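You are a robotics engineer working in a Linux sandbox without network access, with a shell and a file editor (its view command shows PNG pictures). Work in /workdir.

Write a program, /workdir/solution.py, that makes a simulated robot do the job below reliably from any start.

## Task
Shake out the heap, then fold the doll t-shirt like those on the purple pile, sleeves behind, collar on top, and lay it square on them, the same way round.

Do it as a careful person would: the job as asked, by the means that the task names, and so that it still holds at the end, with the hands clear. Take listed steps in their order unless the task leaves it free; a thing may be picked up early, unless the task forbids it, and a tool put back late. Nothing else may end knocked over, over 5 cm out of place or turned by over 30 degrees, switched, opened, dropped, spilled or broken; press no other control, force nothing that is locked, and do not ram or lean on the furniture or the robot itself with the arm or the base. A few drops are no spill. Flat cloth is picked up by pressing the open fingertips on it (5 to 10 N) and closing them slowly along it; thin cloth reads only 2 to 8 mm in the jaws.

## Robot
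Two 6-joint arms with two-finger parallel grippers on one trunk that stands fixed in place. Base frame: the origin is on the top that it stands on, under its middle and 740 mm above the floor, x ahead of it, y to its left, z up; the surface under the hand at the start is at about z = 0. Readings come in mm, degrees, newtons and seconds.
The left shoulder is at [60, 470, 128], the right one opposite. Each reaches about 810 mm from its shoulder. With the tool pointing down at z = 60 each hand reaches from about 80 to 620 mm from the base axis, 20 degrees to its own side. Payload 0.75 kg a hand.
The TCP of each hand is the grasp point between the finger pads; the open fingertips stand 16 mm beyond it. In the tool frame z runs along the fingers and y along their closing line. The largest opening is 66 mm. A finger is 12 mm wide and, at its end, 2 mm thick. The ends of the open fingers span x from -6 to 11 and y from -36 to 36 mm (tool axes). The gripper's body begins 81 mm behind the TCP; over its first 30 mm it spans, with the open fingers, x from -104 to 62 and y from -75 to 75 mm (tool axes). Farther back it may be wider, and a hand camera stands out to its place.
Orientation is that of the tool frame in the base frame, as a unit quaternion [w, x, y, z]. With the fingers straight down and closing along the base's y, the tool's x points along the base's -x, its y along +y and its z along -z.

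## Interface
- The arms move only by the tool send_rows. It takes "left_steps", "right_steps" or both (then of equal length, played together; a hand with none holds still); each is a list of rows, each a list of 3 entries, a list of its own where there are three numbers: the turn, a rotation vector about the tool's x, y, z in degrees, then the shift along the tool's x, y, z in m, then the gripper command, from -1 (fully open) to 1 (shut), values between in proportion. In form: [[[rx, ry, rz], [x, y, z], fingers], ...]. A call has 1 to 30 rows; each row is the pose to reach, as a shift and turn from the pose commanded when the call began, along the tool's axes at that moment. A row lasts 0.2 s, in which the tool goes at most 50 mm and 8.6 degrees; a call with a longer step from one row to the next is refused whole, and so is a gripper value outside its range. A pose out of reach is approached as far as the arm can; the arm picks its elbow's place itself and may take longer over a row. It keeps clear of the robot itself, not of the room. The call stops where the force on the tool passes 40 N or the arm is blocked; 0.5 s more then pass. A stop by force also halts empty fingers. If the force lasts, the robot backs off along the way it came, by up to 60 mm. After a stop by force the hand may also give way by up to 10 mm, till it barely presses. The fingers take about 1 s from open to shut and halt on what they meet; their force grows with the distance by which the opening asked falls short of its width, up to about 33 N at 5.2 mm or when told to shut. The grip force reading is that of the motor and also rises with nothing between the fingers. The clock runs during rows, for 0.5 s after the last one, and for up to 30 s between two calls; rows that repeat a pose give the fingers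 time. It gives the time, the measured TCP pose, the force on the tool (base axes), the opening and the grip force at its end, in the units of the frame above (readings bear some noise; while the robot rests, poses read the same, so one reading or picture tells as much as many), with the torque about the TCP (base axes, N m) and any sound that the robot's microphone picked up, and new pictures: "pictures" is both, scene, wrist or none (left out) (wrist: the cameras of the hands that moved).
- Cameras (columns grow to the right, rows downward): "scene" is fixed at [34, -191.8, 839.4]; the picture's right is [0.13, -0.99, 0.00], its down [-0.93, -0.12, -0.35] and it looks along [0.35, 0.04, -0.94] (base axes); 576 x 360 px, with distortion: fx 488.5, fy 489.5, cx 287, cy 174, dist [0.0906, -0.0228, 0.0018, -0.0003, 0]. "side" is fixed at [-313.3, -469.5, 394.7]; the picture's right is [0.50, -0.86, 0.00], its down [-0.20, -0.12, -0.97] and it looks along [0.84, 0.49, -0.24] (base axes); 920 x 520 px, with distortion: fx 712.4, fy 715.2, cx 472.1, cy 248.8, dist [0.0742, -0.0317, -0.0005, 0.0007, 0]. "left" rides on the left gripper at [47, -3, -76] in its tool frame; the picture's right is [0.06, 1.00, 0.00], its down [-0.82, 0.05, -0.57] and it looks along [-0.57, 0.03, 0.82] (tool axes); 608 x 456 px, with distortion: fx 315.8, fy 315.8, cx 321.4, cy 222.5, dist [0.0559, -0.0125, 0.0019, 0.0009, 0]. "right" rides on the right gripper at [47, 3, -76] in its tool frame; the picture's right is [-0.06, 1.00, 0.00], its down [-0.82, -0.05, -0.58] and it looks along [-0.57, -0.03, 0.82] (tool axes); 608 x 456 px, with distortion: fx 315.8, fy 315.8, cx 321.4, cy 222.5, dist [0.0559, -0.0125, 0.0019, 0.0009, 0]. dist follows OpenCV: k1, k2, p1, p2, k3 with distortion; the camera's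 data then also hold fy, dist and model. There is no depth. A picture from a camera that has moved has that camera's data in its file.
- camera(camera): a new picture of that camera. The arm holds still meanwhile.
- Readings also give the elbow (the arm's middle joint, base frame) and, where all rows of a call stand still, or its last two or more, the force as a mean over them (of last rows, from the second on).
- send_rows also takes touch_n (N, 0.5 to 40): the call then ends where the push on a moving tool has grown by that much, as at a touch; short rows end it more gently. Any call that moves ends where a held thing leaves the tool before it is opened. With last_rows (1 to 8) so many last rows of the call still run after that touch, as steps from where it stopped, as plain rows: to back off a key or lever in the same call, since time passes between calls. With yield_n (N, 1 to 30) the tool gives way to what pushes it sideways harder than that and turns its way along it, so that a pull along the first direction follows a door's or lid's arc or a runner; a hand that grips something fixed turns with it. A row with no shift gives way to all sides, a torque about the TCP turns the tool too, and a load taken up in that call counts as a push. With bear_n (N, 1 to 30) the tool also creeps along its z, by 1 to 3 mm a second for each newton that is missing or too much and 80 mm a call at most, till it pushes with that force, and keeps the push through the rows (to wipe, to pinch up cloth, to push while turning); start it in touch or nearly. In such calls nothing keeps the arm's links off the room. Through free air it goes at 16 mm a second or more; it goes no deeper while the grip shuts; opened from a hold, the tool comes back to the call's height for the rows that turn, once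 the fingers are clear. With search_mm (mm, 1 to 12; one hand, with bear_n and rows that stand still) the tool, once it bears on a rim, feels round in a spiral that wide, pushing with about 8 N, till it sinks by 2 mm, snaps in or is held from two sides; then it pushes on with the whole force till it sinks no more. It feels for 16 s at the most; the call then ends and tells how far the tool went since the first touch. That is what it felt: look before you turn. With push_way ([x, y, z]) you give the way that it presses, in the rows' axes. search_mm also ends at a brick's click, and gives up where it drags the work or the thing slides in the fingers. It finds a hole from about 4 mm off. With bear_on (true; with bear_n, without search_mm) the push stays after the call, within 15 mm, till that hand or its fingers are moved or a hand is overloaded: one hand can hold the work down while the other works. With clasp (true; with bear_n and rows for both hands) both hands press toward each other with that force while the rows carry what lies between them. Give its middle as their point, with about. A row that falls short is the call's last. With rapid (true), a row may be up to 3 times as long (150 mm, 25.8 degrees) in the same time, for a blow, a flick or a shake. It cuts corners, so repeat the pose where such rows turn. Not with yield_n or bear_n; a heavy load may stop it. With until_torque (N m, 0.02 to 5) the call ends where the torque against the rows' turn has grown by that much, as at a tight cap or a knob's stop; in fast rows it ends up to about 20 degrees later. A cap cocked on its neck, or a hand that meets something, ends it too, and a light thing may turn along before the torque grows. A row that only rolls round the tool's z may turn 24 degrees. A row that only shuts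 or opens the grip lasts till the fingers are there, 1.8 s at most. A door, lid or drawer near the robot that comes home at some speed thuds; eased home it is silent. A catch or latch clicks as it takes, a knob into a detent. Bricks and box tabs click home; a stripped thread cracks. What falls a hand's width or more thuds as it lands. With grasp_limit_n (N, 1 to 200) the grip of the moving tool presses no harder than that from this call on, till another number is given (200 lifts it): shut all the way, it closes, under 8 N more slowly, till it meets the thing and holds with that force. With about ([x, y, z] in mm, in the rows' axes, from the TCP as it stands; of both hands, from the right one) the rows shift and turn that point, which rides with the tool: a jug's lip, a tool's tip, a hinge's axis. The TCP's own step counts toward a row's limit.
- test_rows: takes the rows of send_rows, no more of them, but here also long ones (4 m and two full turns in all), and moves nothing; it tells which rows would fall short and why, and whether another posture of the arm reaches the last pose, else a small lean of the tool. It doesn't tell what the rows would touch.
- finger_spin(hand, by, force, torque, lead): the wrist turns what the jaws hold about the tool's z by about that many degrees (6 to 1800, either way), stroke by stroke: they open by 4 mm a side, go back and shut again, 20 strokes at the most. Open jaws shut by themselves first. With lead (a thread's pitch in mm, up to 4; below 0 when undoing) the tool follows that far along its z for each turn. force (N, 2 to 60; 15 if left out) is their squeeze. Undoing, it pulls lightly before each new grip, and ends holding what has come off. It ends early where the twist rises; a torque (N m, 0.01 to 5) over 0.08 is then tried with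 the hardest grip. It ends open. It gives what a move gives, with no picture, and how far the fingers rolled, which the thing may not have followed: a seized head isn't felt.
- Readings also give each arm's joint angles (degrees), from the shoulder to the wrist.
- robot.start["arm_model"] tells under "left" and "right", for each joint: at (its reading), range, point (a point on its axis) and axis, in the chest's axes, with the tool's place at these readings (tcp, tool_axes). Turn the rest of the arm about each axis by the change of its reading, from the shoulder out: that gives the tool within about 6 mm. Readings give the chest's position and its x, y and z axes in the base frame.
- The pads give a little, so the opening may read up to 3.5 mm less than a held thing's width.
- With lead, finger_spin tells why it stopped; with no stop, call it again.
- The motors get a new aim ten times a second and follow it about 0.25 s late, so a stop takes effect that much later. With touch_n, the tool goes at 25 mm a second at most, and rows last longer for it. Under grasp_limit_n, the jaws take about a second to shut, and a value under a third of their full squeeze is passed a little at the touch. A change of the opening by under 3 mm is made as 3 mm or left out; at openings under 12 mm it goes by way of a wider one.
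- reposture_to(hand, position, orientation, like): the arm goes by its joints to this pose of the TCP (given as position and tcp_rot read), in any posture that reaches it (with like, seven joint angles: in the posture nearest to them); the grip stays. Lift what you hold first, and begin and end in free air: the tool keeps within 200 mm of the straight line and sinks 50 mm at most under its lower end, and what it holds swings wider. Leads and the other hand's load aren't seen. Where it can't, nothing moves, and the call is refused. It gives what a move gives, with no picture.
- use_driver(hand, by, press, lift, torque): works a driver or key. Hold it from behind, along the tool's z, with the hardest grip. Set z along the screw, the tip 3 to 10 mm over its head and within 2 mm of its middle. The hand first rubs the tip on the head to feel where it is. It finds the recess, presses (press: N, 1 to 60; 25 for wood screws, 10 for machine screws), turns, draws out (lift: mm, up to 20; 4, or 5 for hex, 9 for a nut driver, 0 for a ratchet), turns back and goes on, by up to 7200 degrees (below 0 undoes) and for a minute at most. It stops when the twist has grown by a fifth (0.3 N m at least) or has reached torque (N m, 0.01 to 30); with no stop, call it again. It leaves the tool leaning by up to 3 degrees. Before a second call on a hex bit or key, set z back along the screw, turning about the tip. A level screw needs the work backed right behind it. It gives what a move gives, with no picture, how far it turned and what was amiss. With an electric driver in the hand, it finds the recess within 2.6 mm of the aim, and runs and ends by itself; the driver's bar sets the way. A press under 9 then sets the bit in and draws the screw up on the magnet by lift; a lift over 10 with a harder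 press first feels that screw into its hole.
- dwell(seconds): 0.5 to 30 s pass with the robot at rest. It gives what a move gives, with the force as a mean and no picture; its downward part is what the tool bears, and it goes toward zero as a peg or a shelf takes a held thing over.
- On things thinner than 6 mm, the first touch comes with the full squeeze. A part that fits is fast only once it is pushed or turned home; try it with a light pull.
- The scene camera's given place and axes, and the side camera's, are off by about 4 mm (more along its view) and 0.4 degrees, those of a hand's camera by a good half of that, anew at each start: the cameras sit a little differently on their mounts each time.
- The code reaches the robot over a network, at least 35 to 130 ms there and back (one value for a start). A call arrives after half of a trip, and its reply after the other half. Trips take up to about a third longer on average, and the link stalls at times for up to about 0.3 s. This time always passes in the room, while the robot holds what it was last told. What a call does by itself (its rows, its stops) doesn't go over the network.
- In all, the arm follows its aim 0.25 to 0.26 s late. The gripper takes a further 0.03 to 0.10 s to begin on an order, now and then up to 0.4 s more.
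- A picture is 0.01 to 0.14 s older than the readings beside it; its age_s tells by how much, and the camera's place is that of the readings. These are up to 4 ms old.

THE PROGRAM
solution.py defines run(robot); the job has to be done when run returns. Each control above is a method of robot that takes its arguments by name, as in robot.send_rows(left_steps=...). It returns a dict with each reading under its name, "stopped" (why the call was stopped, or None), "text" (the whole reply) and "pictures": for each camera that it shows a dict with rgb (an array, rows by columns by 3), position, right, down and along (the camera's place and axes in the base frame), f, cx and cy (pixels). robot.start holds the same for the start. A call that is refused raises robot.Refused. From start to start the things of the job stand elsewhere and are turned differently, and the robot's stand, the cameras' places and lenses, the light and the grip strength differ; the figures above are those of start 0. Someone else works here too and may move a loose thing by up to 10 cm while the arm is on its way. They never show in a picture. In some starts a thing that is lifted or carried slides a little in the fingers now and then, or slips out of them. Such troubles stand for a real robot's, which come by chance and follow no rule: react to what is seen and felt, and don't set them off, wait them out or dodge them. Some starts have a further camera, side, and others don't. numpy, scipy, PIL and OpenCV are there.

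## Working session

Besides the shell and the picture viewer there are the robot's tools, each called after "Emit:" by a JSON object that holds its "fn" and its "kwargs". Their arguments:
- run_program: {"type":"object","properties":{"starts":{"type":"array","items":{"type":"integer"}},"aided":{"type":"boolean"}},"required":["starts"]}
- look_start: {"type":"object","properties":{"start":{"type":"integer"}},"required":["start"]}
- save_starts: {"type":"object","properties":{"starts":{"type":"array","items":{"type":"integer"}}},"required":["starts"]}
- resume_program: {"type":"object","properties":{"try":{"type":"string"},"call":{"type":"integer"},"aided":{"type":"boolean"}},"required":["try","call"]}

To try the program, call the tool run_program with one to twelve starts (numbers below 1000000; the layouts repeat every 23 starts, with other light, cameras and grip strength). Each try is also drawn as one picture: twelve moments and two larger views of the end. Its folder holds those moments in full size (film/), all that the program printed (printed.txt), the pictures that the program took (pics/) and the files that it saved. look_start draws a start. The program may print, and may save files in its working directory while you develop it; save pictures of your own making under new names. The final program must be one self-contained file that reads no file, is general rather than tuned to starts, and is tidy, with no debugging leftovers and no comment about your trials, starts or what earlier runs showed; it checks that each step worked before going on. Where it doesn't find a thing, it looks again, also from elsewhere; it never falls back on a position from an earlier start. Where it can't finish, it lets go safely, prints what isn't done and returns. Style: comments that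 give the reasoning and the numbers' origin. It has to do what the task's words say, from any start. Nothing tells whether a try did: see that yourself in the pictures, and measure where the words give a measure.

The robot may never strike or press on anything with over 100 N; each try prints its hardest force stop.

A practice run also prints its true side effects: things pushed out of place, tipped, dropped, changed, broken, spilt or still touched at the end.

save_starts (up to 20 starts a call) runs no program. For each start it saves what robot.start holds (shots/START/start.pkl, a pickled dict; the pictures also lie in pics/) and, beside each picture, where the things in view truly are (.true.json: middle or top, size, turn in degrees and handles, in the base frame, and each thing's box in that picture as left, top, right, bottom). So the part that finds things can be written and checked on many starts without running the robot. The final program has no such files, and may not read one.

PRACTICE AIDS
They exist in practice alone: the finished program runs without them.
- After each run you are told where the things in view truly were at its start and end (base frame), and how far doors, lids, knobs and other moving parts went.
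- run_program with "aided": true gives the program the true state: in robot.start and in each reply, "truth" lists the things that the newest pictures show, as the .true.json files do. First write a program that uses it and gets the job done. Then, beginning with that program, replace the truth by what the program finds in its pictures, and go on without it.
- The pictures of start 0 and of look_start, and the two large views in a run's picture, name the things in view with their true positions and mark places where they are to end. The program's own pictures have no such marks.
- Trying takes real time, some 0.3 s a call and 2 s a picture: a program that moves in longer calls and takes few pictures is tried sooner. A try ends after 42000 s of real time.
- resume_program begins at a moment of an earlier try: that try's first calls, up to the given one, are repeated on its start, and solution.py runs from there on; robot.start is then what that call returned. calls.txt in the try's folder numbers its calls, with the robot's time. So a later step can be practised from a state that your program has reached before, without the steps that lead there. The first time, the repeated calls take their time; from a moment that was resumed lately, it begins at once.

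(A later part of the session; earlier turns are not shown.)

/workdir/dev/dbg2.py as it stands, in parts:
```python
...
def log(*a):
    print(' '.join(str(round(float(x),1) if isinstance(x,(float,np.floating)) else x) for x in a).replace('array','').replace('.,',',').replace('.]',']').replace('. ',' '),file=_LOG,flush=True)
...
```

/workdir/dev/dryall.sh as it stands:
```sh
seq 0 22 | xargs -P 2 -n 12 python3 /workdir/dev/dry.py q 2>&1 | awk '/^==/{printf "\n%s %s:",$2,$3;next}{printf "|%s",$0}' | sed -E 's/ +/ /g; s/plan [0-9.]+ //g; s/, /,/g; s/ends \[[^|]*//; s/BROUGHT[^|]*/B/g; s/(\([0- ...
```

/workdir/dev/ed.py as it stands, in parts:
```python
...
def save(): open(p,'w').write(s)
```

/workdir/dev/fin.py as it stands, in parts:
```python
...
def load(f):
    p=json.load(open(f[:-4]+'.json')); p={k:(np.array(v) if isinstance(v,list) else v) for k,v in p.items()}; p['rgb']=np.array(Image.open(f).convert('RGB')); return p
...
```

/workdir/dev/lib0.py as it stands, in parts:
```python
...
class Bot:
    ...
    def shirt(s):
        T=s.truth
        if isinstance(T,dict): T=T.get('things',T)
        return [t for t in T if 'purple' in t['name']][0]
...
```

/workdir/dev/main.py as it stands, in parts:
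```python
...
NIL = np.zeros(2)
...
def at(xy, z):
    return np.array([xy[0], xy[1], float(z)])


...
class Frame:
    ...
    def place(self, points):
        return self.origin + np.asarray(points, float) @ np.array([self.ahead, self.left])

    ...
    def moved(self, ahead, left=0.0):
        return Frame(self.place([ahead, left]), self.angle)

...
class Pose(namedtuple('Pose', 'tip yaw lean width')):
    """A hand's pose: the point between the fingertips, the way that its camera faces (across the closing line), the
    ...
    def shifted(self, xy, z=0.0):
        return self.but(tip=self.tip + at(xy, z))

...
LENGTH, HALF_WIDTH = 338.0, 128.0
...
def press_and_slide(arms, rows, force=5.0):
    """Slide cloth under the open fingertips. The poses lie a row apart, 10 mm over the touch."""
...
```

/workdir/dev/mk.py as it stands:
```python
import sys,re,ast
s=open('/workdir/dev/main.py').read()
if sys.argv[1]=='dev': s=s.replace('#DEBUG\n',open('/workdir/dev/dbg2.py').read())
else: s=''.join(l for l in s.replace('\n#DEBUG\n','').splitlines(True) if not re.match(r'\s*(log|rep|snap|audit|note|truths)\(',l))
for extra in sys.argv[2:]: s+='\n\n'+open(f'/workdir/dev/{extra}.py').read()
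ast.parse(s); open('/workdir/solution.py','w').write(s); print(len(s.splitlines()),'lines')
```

```bash
cd /workdir; for r in 043 046 047 048 056; do grep -h "^STEER" runs/${r}_start*/log.txt | sed 's/STEER//; s/  */ /g' | tr '\n' ';'; echo; done; echo TOP misfits;  grep -h "^TOP" runs/0{43,46,47,48,56}_start*/log.txt | sed -E 's/.*TOP \[[^]]*\] ([0-9.]+).*/\1/' | sort -n | tr '\n' ' '; echo; echo PILE misfits;  grep -h "^PILE \[" runs/0{43,46,47,48,56}_start*/log.txt | awk '{print $(NF-1)}' | sort -n | awk '{a[NR]=$1}END{for(i=1;i<=20;i++)printf "%s ",a[int(NR*i/20)]; print ""; for(i=NR-15;i<=NR;i++)printf "%s ",a[i]}'; python3 dev/mk.py dev; sh dev/dryall.sh | cut -c1-150
```

```text
 [105 -27 -12] 4.6 6.9; [96 3 1] 2.4 -0.9; [96 31 5] 2.0 -7.8; [102 21 1] 1.9 -5.3; [97 13 5] 3.1 -3.2; [ 99 -14 -1] 3.2 3.6; [95 5 0] 4.2 -1.2; [98 -5 -4] 3.9 1.2; [103 2 -7] 4.3 -0.4; [96 14 5] 3.6 -3.5; [102 -3 1] 3.5 0.7;
 [102 0 -1] 2.4 -0.1; [105 -15 -7] 2.1 3.7; [110 2 1] 3.1 -0.6; [101 -26 -6] 2.7 6.6; [105 0 0] 3.5 -0.0; [101 -7 -8] 3.9 1.6; [102 -26 -5] 3.5 6.6; [ 94 -13 -1] 2.9 3.3; [96 2 -1] 3.7 -0.5; [114 -27 -11] 4.7 6.8; [98 19 7] 2.4 -4.8; [101 20 4] 3.0 -5.0;
 [96 1 1] 3.5 -0.2; [100 -33 -10] 3.8 8.0; [100 -3 -5] 3.3 0.7; [ 99 -14 -4] 2.2 3.6; [102 -25 0] 4.1 6.4; [ 93 -40 -9] 4.8 8.0; [99 -1 1] 3.1 0.2; [94 -7 -3] 3.4 1.6; [102 -14 -2] 3.1 3.5; [103 -13 -2] 2.0 3.4; [98 -2 4] 2.7 0.5; [87 39 3] 4.6 -8.0;
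 [95 5 1] 3.6 -1.4; [99 1 2] 2.4 -0.3; [99 20 5] 2.6 -4.9; [104 -10 0] 2.7 2.6; [106 -4 1] 3.1 1.0; [94 3 1] 3.7 -0.7; [ 95 -10 2] 3.1 2.6; [106 -2 -2] 4.7 0.6; [101 -2 6] 3.8 0.5; [101 -4 -2] 3.3 1.1;
 [103 -17 -4] 2.9 4.3; [ 96 -32 -5] 3.7 8.0; [ 93 -21 -6] 3.9 5.2; [100 -1 -1] 2.2 0.3; [ 95 -13 3] 4.3 3.3; [99 7 1] 3.0 -1.7; [97 7 0] 3.4 -1.7; [96 13 5] 3.0 -3.2; [103 7 6] 2.1 -1.9; [102 -29 -8] 3.8 7.3; [100 -15 -3] 4.2 3.8;
TOP misfits
1.5 1.5 1.6 1.7 1.7 1.7 1.8 1.8 1.9 1.9 1.9 1.9 1.9 2.0 2.0 2.0 2.1 2.1 2.1 2.2 2.2 2.2 2.2 2.2 2.2 2.2 2.2 2.3 2.3 2.3 2.3 2.3 2.3 2.3 2.4 2.4 2.5 2.5 2.5 2.5 2.5 2.5 2.6 2.6 2.6 2.6 2.7 2.7 2.7 2.7 2.8 2.8 2.8 2.8 2.8 2.8 2.8 3.0 3.0 3.0 3.1 3.2 3.2 3.2 3.3 3.3 3.4 3.4 3.5 3.5 3.5 3.6 3.6 3.7 3.7 3.8 3.8 3.8 3.9 5.5 
PILE misfits
2.1 2.3 2.5 2.7 2.8 2.9 3.0 3.1 3.2 3.4 3.5 3.6 3.8 3.9 4.0 4.1 4.3 4.7 5.9 8.6 
7.1 7.1 7.1 7.2 7.2 7.3 7.3 7.4 7.4 7.4 7.5 7.6 7.8 8.1 8.1 8.6 1433 lines
|The shirt lies folded on the pile.
12 224:|(1,293,18)|B|roll 8,8 |(3,192,-28)|(3,112,8)|B|The shirt lies folded on the pile.
13 212:|(1,192,28)|(1,173,-35)|B|roll 4,8 |(3,363,2)|B|The shirt lies folded on the pile.
14 233:|(2,136,20)|(1,220,35)|B|roll 6,8 |(0,82,6)|(3,326,-65)|B|The shirt lies folded on the pile.
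15 211:|(1,181,28)|B|roll 4,8 |(3,177,-27)|B|The shirt lies folded on the pile.
16 228:|NEAR 13.8 315 -45 18  462 -138 96|(2,115,26)|(1,223,30)|B|roll 8,8 |(0,82,6)|(3,327,-61)|B|The shirt lies folded on the pile.
17 230:|(1,175,46)|(1,56,-11)|B|roll 8,8 |(3,224,-33)|B|The shirt lies folded on the pile.
18 232:|(2,82,6)|(1,252,14)|B|NEAR 18.6 482 -20 -5  507 -119 36|NEAR 17.6 482 -20 -5  503 -119 36|roll 7,8 |(3,82,12)|(3,190,-31)|B|The shirt lies fol
19 214:|(1,136,20)|(1,197,-19)|B|roll 5,8 |(3,330,0)|B|The shirt lies folded on the pile.
20 228:|(2,97,22)|(1,188,27)|B|NEAR 15.8 469 -26 -5  506 -123 53|NEAR 9.7 469 -26 -5  502 -115 36|NEAR 17.0 469 -26 -5  502 -115 18|NEAR 17.0 469 -26 
21 234:|(2,115,17)|(1,163,26)|B|roll 8,8 |(0,115,0)|(3,240,-38)|B|The shirt lies folded on the pile.
22 227:|(1,254,-2)|B|roll 8,2 |(3,145,-14)|(3,118,11)|B|The shirt lies folded on the pile.
0 232:|NEAR 19.7 329 -48 18  472 -150 99|(1,174,-7)|(1,138,10)|B|NEAR 19.4 468 -32 -5  509 -131 53|NEAR 13.1 468 -32 -5  505 -123 36|NEAR 19.8 468 -32
1 252:|(2,136,20)|(1,262,23)|B|roll 8,0 |(0,115,8)|(3,162,-12)|(3,193,-39)|B|The shirt lies folded on the pile.
2 249:|(1,136,0)|(1,127,16)|B|roll 8,6 |(3,136,-30)|(3,85,14)|(3,53,0)|B|The shirt lies folded on the pile.
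3 221:|(1,277,16)|B|NEAR 16.7 472 -23 -5  510 -109 18|NEAR 15.9 472 -23 -5  514 -118 47|NEAR 17.0 472 -23 -5  514 -116 36|NEAR 18.8 472 -23 -5  512 -1
4 228:|NEAR 19.3 253 -87 18  396 -195 82|(2,69,0)|(1,266,44)|B|NEAR 14.9 500 -43 -5  523 -139 36|NEAR 14.2 500 -43 -5  520 -139 36|roll 6,8 |(3,283,-3
5 237:|(1,136,41)|(1,149,-15)|B|NEAR 16.1 455 -24 -5  489 -120 36|NEAR 17.3 455 -24 -5  483 -123 36|roll 2,3 |(3,136,0)|(3,147,-20)|B|The shirt lies f
6 234:|(2,82,12)|(1,202,36)|B|roll 4,8 |(3,69,5)|(3,188,-56)|B|The shirt lies folded on the pile.
7 229:|(1,134,22)|(1,135,-27)|B|roll 3,8 |(3,128,16)|(3,138,-7)|B|The shirt lies folded on the pile.
8 248:|(2,97,7)|(1,273,39)|B|NEAR 15.3 487 -41 -5  507 -130 18|roll 7,8 |(3,82,6)|(3,229,-48)|B|The shirt lies folded on the pile.
9 217:|(1,115,26)|(1,137,-25)|B|roll 4,8 |(3,241,-6)|B|The shirt lies folded on the pile.
10 234:|STRAIN left 20.9 281 12 209 -0.3 -2 4|STRAIN left 31.0 274 26 211 -0.3 -4 8|STRAIN left 42.1 267 41 214 -0.3 -6 12|(2,115,17)|(1,280,33)|B|rol
11 237:|(2,115,17)|(1,270,32)|B|roll 8,3 |(3,115,26)|(3,239,-62)|B
```

```bash
cd /workdir; python3 - <<'E'
import json
P=[json.load(open(f))['position'] for f in ('runs/060_start319/pics/000_scene.json','runs/060_start313/pics/000_scene.json','shots/21/pics/000_scene.json')]
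print(P)
open('dev/e_miss.py','w').write(f'''_smooth,_first=smooth,[]
def smooth(arms,shirt):
    cam=np.array(arms.robot.start['pictures']['scene']['position'])
    if _first or np.linalg.norm(np.array({P})-cam,axis=1).min()>1: return _smooth(arms,shirt)
    _first.append(1); log('FORCED MISS')
    _smooth(arms,shirt._replace(frame=shirt.frame.moved(42.),length=shirt.length+42.)) if False else None
    frame=shirt.frame; pull=LENGTH-shirt.length+24.
    holder=Pose(at(frame.place([16.,0.]),10.),frame.angle-180.,-31.*frame.ahead,62.)
    wiper=Pose(at(frame.place([32.-shirt.length,0.]),10.),frame.angle,31.*frame.ahead,62.)
    ways=np.linspace(NIL,frame.ahead,int(pull/12.)+2)
    press_and_slide(arms,{{'left':[holder]*len(ways),'right':[wiper.shifted(-pull*w) for w in ways]}})
    return frame
''')
E
python3 dev/mk.py dev e_miss; cp dev/main.py dev/main_061.py
```

```text
[[75.8, 68.8, 1083.8], [-16.3, -44.0, 807.6], [130.7, -223.2, 863.2]]
1447 lines
```

Emit:
{"fn": "run_program", "kwargs": {"starts": [316,319,312,322,321,314,313,303,252,320,21,256], "aided": true}}

```text
start 316: the program ran to its end; ended at 247 s after 135 calls; force stops 0; side effects: none; picture: runs/061_start316/film.png
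truly, at the start (base frame, mm): purple doll t-shirt middle [285.0, -181.0, 21.0], its own corners (two of the hem, then the upper outer ends) [[215.0, -253.0, 2.0], [266.0, -244.0, 21.0], [368.0, -272.0, 3.0], [258.0, -85.0, 1.0]], the middle of its top edge [368.0, -221.0, 8.0], 27% lying open; blue eye middle [314.0, 353.0, 64.0], turned -90.0 degrees; blue eye middle [314.0, 317.0, 64.0], turned -90.0 degrees; leaflet middle [589.0, 335.0, 133.0], turned -90.0 degrees; folded doll t-shirt middle [312.0, -421.0, 30.0], turned -98.0 degrees; folded doll t-shirt middle [320.0, -426.0, 10.0], turned -101.0 degrees; scrap tray middle [235.0, 200.0, 11.0], turned -86.0 degrees
truly, at the end (base frame, mm): purple doll t-shirt middle [289.0, -417.0, 53.0], its own corners (two of the hem, then the upper outer ends) [[360.0, -403.0, 50.0], [347.0, -451.0, 51.0], [346.0, -407.0, 50.0], [343.0, -409.0, 52.0]], the middle of its top edge [380.0, -434.0, 43.0], 29% lying open; blue eye middle [314.0, 353.0, 64.0], turned -90.0 degrees; blue eye middle [314.0, 317.0, 64.0], turned -90.0 degrees; scrap tray middle [235.0, 200.0, 11.0], turned -86.0 degrees; leaflet middle [589.0, 335.0, 133.0], turned -90.0 degrees; folded doll t-shirt middle [308.0, -417.0, 30.0], turned -100.0 degrees; folded doll t-shirt middle [311.0, -423.0, 10.0], turned -100.0 degrees
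The shirt lies folded on the pile.

start 319: the program ran to its end; ended at 272 s after 140 calls; force stops 0; side effects: none; picture: runs/061_start319/film.png
truly, at the start (base frame, mm): purple doll t-shirt middle [371.0, -115.0, 21.0], its own corners (two of the hem, then the upper outer ends) [[328.0, -205.0, 2.0], [374.0, -180.0, 21.0], [479.0, -174.0, 3.0], [316.0, -32.0, 1.0]], the middle of its top edge [462.0, -126.0, 8.0], 27% lying open; blue eye middle [314.0, 353.0, 64.0], turned -90.0 degrees; blue eye middle [314.0, 317.0, 64.0], turned -90.0 degrees; leaflet middle [589.0, 335.0, 133.0], turned -90.0 degrees; folded doll t-shirt middle [371.0, -375.0, 30.0], turned -110.0 degrees; folded doll t-shirt middle [379.0, -380.0, 10.0], turned -113.0 degrees; scrap tray middle [235.0, 200.0, 11.0], turned -86.0 degrees
truly, at the end (base frame, mm): purple doll t-shirt middle [372.0, -385.0, 52.0], its own corners (two of the hem, then the upper outer ends) [[436.0, -405.0, 48.0], [417.0, -421.0, 50.0], [446.0, -374.0, 52.0], [394.0, -432.0, 56.0]], the middle of its top edge [453.0, -434.0, 43.0], 29% lying open; blue eye middle [314.0, 353.0, 64.0], turned -90.0 degrees; blue eye middle [314.0, 317.0, 64.0], turned -90.0 degrees; scrap tray middle [235.0, 200.0, 11.0], turned -86.0 degrees; leaflet middle [589.0, 335.0, 133.0], turned -90.0 degrees; folded doll t-shirt middle [382.0, -389.0, 30.0], turned -118.0 degrees; folded doll t-shirt middle [374.0, -393.0, 10.0], turned -116.0 degrees
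The shirt lies folded on the pile.

start 312: the program ran to its end; ended at 247 s after 137 calls; force stops 0; side effects: none; picture: runs/061_start312/film.png
truly, at the start (base frame, mm): purple doll t-shirt middle [307.0, -136.0, 21.0], its own corners (two of the hem, then the upper outer ends) [[258.0, -223.0, 2.0], [306.0, -201.0, 21.0], [411.0, -202.0, 3.0], [257.0, -50.0, 1.0]], the middle of its top edge [397.0, -153.0, 8.0], 26% lying open; scrap tray middle [235.0, 200.0, 11.0], turned -86.0 degrees; folded doll t-shirt middle [430.0, -455.0, 30.0], turned -65.0 degrees; folded doll t-shirt middle [436.0, -443.0, 10.0], turned -67.0 degrees
truly, at the end (base frame, mm): purple doll t-shirt middle [412.0, -463.0, 52.0], its own corners (two of the hem, then the upper outer ends) [[455.0, -404.0, 46.0], [473.0, -453.0, 50.0], [444.0, -447.0, 57.0], [446.0, -458.0, 55.0]], the middle of its top edge [495.0, -421.0, 42.0], 30% lying open; blue eye middle [314.0, 317.0, 64.0], turned -90.0 degrees; scrap tray middle [235.0, 200.0, 11.0], turned -86.0 degrees; leaflet middle [589.0, 335.0, 133.0], turned -90.0 degrees; folded doll t-shirt middle [426.0, -453.0, 30.0], turned -61.0 degrees; folded doll t-shirt middle [424.0, -450.0, 10.0], turned -64.0 degrees
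The shirt lies folded on the pile.

start 322: the program ran to its end; ended at 278 s after 148 calls; force stops 0; side effects: none; picture: runs/061_start322/film.png
truly, at the start (base frame, mm): purple doll t-shirt middle [400.0, -124.0, 21.0], its own corners (two of the hem, then the upper outer ends) [[365.0, -219.0, 2.0], [409.0, -189.0, 21.0], [513.0, -172.0, 3.0], [336.0, -48.0, 1.0]], the middle of its top edge [491.0, -126.0, 8.0], 26% lying open; blue eye middle [314.0, 353.0, 64.0], turned -90.0 degrees; blue eye middle [314.0, 317.0, 64.0], turned -90.0 degrees; folded doll t-shirt middle [313.0, -485.0, 30.0], turned -68.0 degrees; folded doll t-shirt middle [319.0, -473.0, 10.0], turned -70.0 degrees; leaflet middle [589.0, 335.0, 133.0], turned -90.0 degrees; scrap tray middle [235.0, 200.0, 11.0], turned -86.0 degrees
truly, at the end (base frame, mm): purple doll t-shirt middle [303.0, -493.0, 50.0], its own corners (two of the hem, then the upper outer ends) [[368.0, -444.0, 48.0], [364.0, -525.0, 49.0], [370.0, -485.0, 45.0], [337.0, -521.0, 53.0]], the middle of its top edge [391.0, -469.0, 42.0], 31% lying open; blue eye middle [314.0, 353.0, 64.0], turned -90.0 degrees; blue eye middle [314.0, 317.0, 64.0], turned -90.0 degrees; scrap tray middle [235.0, 200.0, 11.0], turned -86.0 degrees; leaflet middle [589.0, 335.0, 133.0], turned -90.0 degrees; folded doll t-shirt middle [311.0, -467.0, 30.0], turned -82.0 degrees; folded doll t-shirt middle [313.0, -463.0, 10.0], turned -82.0 degrees
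Not done: the collar is not seen to lie flat on top

start 321: the program ran to its end; ended at 280 s after 149 calls; force stops 0; side effects: none; picture: runs/061_start321/film.png
truly, at the start (base frame, mm): purple doll t-shirt middle [342.0, -105.0, 21.0], its own corners (two of the hem, then the upper outer ends) [[256.0, -156.0, 2.0], [309.0, -160.0, 21.0], [400.0, -213.0, 3.0], [342.0, -5.0, 1.0]], the middle of its top edge [412.0, -164.0, 8.0], 26% lying open; blue eye middle [314.0, 353.0, 64.0], turned -90.0 degrees; folded doll t-shirt middle [307.0, -406.0, 30.0], turned -66.0 degrees; blue eye middle [314.0, 317.0, 64.0], turned -90.0 degrees; folded doll t-shirt middle [313.0, -394.0, 10.0], turned -69.0 degrees; leaflet middle [589.0, 335.0, 133.0], turned -90.0 degrees; scrap tray middle [235.0, 200.0, 11.0], turned -86.0 degrees
truly, at the end (base frame, mm): purple doll t-shirt middle [299.0, -412.0, 51.0], its own corners (two of the hem, then the upper outer ends) [[364.0, -384.0, 46.0], [365.0, -446.0, 49.0], [339.0, -379.0, 49.0], [352.0, -428.0, 52.0]], the middle of its top edge [391.0, -388.0, 42.0], 30% lying open; blue eye middle [314.0, 353.0, 64.0], turned -90.0 degrees; blue eye middle [314.0, 317.0, 64.0], turned -90.0 degrees; scrap tray middle [235.0, 200.0, 11.0], turned -86.0 degrees; leaflet middle [589.0, 335.0, 133.0], turned -90.0 degrees; folded doll t-shirt middle [321.0, -397.0, 30.0], turned -70.0 degrees; folded doll t-shirt middle [314.0, -396.0, 10.0], turned -74.0 degrees
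The shirt lies folded on the pile.

start 314: the program ran to its end; ended at 260 s after 133 calls; force stops 0; side effects: none; picture: runs/061_start314/film.png
truly, at the start (base frame, mm): purple doll t-shirt middle [316.0, -135.0, 21.0], its own corners (two of the hem, then the upper outer ends) [[288.0, -232.0, 2.0], [329.0, -199.0, 21.0], [432.0, -175.0, 3.0], [247.0, -63.0, 1.0]], the middle of its top edge [407.0, -130.0, 8.0], 27% lying open; blue eye middle [314.0, 353.0, 64.0], turned -90.0 degrees; blue eye middle [314.0, 317.0, 64.0], turned -90.0 degrees; leaflet middle [589.0, 335.0, 133.0], turned -90.0 degrees; folded doll t-shirt middle [336.0, -401.0, 30.0], turned -83.0 degrees; folded doll t-shirt middle [346.0, -393.0, 10.0], turned -86.0 degrees; scrap tray middle [235.0, 200.0, 11.0], turned -86.0 degrees
truly, at the end (base frame, mm): purple doll t-shirt middle [329.0, -402.0, 52.0], its own corners (two of the hem, then the upper outer ends) [[396.0, -386.0, 51.0], [397.0, -423.0, 48.0], [349.0, -416.0, 60.0], [364.0, -382.0, 49.0]], the middle of its top edge [422.0, -392.0, 45.0], 29% lying open; blue eye middle [314.0, 353.0, 64.0], turned -90.0 degrees; blue eye middle [314.0, 317.0, 64.0], turned -90.0 degrees; scrap tray middle [235.0, 200.0, 11.0], turned -86.0 degrees; leaflet middle [589.0, 335.0, 133.0], turned -90.0 degrees; folded doll t-shirt middle [343.0, -395.0, 30.0], turned -84.0 degrees; folded doll t-shirt middle [345.0, -394.0, 10.0], turned -84.0 degrees
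The shirt lies folded on the pile.

start 313: the program ran to its end; ended at 331 s after 168 calls; force stops 0; side effects: none; picture: runs/061_start313/film.png
truly, at the start (base frame, mm): purple doll t-shirt middle [361.0, -126.0, 21.0], its own corners (two of the hem, then the upper outer ends) [[334.0, -223.0, 2.0], [375.0, -190.0, 21.0], [477.0, -165.0, 3.0], [291.0, -55.0, 1.0]], the middle of its top edge [452.0, -121.0, 8.0], 27% lying open; scrap tray middle [235.0, 200.0, 11.0], turned -86.0 degrees; folded doll t-shirt middle [405.0, -473.0, 30.0], turned -120.0 degrees; folded doll t-shirt middle [413.0, -474.0, 10.0], turned -123.0 degrees
truly, at the end (base frame, mm): purple doll t-shirt middle [410.0, -485.0, 52.0], its own corners (two of the hem, then the upper outer ends) [[506.0, -494.0, 44.0], [440.0, -554.0, 49.0], [422.0, -517.0, 54.0], [433.0, -498.0, 45.0]], the middle of its top edge [493.0, -514.0, 43.0], 30% lying open; scrap tray middle [235.0, 200.0, 11.0], turned -86.0 degrees; leaflet middle [589.0, 335.0, 133.0], turned -90.0 degrees; folded doll t-shirt middle [412.0, -473.0, 30.0], turned -126.0 degrees; folded doll t-shirt middle [403.0, -474.0, 10.0], turned -119.0 degrees
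The shirt lies folded on the pile.

start 303: the program ran to its end; ended at 334 s after 180 calls; force stops 0; side effects: none; picture: runs/061_start303/film.png
truly, at the start (base frame, mm): purple doll t-shirt middle [297.0, -161.0, 21.0], its own corners (two of the hem, then the upper outer ends) [[255.0, -252.0, 2.0], [301.0, -226.0, 21.0], [406.0, -218.0, 3.0], [240.0, -79.0, 1.0]], the middle of its top edge [388.0, -170.0, 8.0], 26% lying open; scrap tray middle [235.0, 200.0, 11.0], turned -86.0 degrees; folded doll t-shirt middle [339.0, -481.0, 30.0], turned -104.0 degrees; folded doll t-shirt middle [348.0, -487.0, 10.0], turned -107.0 degrees; blue eye middle [314.0, 317.0, 64.0], turned -90.0 degrees; eye clamp middle [301.0, 335.0, 58.0], turned -90.0 degrees; blue eye middle [314.0, 353.0, 64.0], turned -90.0 degrees
truly, at the end (base frame, mm): purple doll t-shirt middle [333.0, -492.0, 52.0], its own corners (two of the hem, then the upper outer ends) [[420.0, -461.0, 48.0], [382.0, -546.0, 47.0], [373.0, -502.0, 45.0], [359.0, -529.0, 53.0]], the middle of its top edge [423.0, -519.0, 42.0], 30% lying open; blue eye middle [314.0, 353.0, 64.0], turned -90.0 degrees; eye clamp middle [301.0, 335.0, 58.0], turned -90.0 degrees; blue eye middle [314.0, 317.0, 64.0], turned -90.0 degrees; scrap tray middle [235.0, 200.0, 11.0], turned -86.0 degrees; leaflet middle [589.0, 335.0, 133.0], turned -90.0 degrees; folded doll t-shirt middle [352.0, -479.0, 30.0], turned -104.0 degrees; folded doll t-shirt middle [352.0, -489.0, 10.0], turned -104.0 degrees
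The shirt lies folded on the pile.

start 252: the program ran to its end; ended at 304 s after 158 calls; force stops 0; side effects: none; picture: runs/061_start252/film.png
truly, at the start (base frame, mm): purple doll t-shirt middle [342.0, -105.0, 21.0], its own corners (two of the hem, then the upper outer ends) [[256.0, -156.0, 2.0], [309.0, -160.0, 21.0], [400.0, -213.0, 3.0], [342.0, -5.0, 1.0]], the middle of its top edge [412.0, -164.0, 8.0], 26% lying open; scrap tray middle [235.0, 200.0, 11.0], turned -86.0 degrees; folded doll t-shirt middle [307.0, -406.0, 30.0], turned -66.0 degrees; folded doll t-shirt middle [313.0, -394.0, 10.0], turned -69.0 degrees
truly, at the end (base frame, mm): purple doll t-shirt middle [303.0, -421.0, 52.0], its own corners (two of the hem, then the upper outer ends) [[355.0, -378.0, 49.0], [368.0, -435.0, 50.0], [326.0, -382.0, 49.0], [345.0, -433.0, 55.0]], the middle of its top edge [392.0, -384.0, 42.0], 31% lying open; scrap tray middle [235.0, 200.0, 11.0], turned -86.0 degrees; leaflet middle [589.0, 335.0, 133.0], turned -90.0 degrees; folded doll t-shirt middle [310.0, -405.0, 30.0], turned -69.0 degrees; folded doll t-shirt middle [309.0, -402.0, 10.0], turned -69.0 degrees
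The shirt lies folded on the pile.

start 320: the program ran to its end; ended at 281 s after 148 calls; force stops 0; side effects: none; picture: runs/061_start320/film.png
truly, at the start (base frame, mm): purple doll t-shirt middle [416.0, -178.0, 21.0], its own corners (two of the hem, then the upper outer ends) [[342.0, -246.0, 2.0], [394.0, -240.0, 21.0], [494.0, -273.0, 3.0], [395.0, -81.0, 1.0]], the middle of its top edge [496.0, -222.0, 8.0], 27% lying open; folded doll t-shirt middle [393.0, -377.0, 30.0], turned -109.0 degrees; folded doll t-shirt middle [401.0, -383.0, 10.0], turned -112.0 degrees; scrap tray middle [285.0, 200.0, 11.0], turned -86.0 degrees
truly, at the end (base frame, mm): purple doll t-shirt middle [380.0, -375.0, 52.0], its own corners (two of the hem, then the upper outer ends) [[461.0, -373.0, 46.0], [429.0, -418.0, 49.0], [437.0, -381.0, 47.0], [406.0, -416.0, 55.0]], the middle of its top edge [466.0, -407.0, 42.0], 29% lying open; scrap tray middle [285.0, 200.0, 11.0], turned -86.0 degrees; leaflet middle [639.0, 335.0, 133.0], turned -90.0 degrees; folded doll t-shirt middle [392.0, -371.0, 30.0], turned -113.0 degrees; folded doll t-shirt middle [389.0, -379.0, 10.0], turned -111.0 degrees
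The shirt lies folded on the pile.

start 21: the program ran to its end; ended at 257 s after 145 calls; force stops 0; side effects: none; picture: runs/061_start21/film.png
truly, at the start (base frame, mm): purple doll t-shirt middle [416.0, -178.0, 21.0], its own corners (two of the hem, then the upper outer ends) [[342.0, -246.0, 2.0], [394.0, -240.0, 21.0], [494.0, -273.0, 3.0], [395.0, -81.0, 1.0]], the middle of its top edge [496.0, -222.0, 8.0], 27% lying open; folded doll t-shirt middle [393.0, -377.0, 30.0], turned -109.0 degrees; scrap tray middle [285.0, 200.0, 11.0], turned -86.0 degrees; folded doll t-shirt middle [401.0, -383.0, 10.0], turned -112.0 degrees; blue eye middle [364.0, 317.0, 64.0], turned -90.0 degrees; blue eye middle [364.0, 353.0, 64.0], turned -90.0 degrees
truly, at the end (base frame, mm): purple doll t-shirt middle [385.0, -381.0, 54.0], its own corners (two of the hem, then the upper outer ends) [[449.0, -406.0, 48.0], [440.0, -427.0, 47.0], [402.0, -402.0, 53.0], [413.0, -404.0, 56.0]], the middle of its top edge [472.0, -410.0, 43.0], 27% lying open; blue eye middle [364.0, 353.0, 64.0], turned -90.0 degrees; blue eye middle [364.0, 317.0, 64.0], turned -90.0 degrees; scrap tray middle [285.0, 200.0, 11.0], turned -86.0 degrees; leaflet middle [639.0, 335.0, 133.0], turned -90.0 degrees; folded doll t-shirt middle [396.0, -371.0, 30.0], turned -107.0 degrees; folded doll t-shirt middle [394.0, -380.0, 10.0], turned -107.0 degrees
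The shirt lies folded on the pile.

start 256: the program ran to its end; ended at 276 s after 140 calls; force stops 0; side effects: none; picture: runs/061_start256/film.png
truly, at the start (base frame, mm): purple doll t-shirt middle [383.0, -135.0, 21.0], its own corners (two of the hem, then the upper outer ends) [[299.0, -189.0, 2.0], [351.0, -192.0, 21.0], [444.0, -242.0, 3.0], [380.0, -35.0, 1.0]], the middle of its top edge [455.0, -192.0, 8.0], 27% lying open; folded doll t-shirt middle [301.0, -444.0, 30.0], turned -82.0 degrees; folded doll t-shirt middle [310.0, -436.0, 10.0], turned -85.0 degrees; scrap tray middle [235.0, 200.0, 11.0], turned -86.0 degrees
truly, at the end (base frame, mm): purple doll t-shirt middle [296.0, -446.0, 51.0], its own corners (two of the hem, then the upper outer ends) [[357.0, -402.0, 49.0], [346.0, -472.0, 50.0], [347.0, -452.0, 47.0], [339.0, -472.0, 59.0]], the middle of its top edge [390.0, -431.0, 42.0], 32% lying open; blue eye middle [314.0, 317.0, 64.0], turned -90.0 degrees; scrap tray middle [235.0, 200.0, 11.0], turned -86.0 degrees; leaflet middle [589.0, 335.0, 133.0], turned -90.0 degrees; folded doll t-shirt middle [313.0, -443.0, 30.0], turned -83.0 degrees; folded doll t-shirt middle [309.0, -436.0, 10.0], turned -89.0 degrees
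The shirt lies folded on the pile.
```

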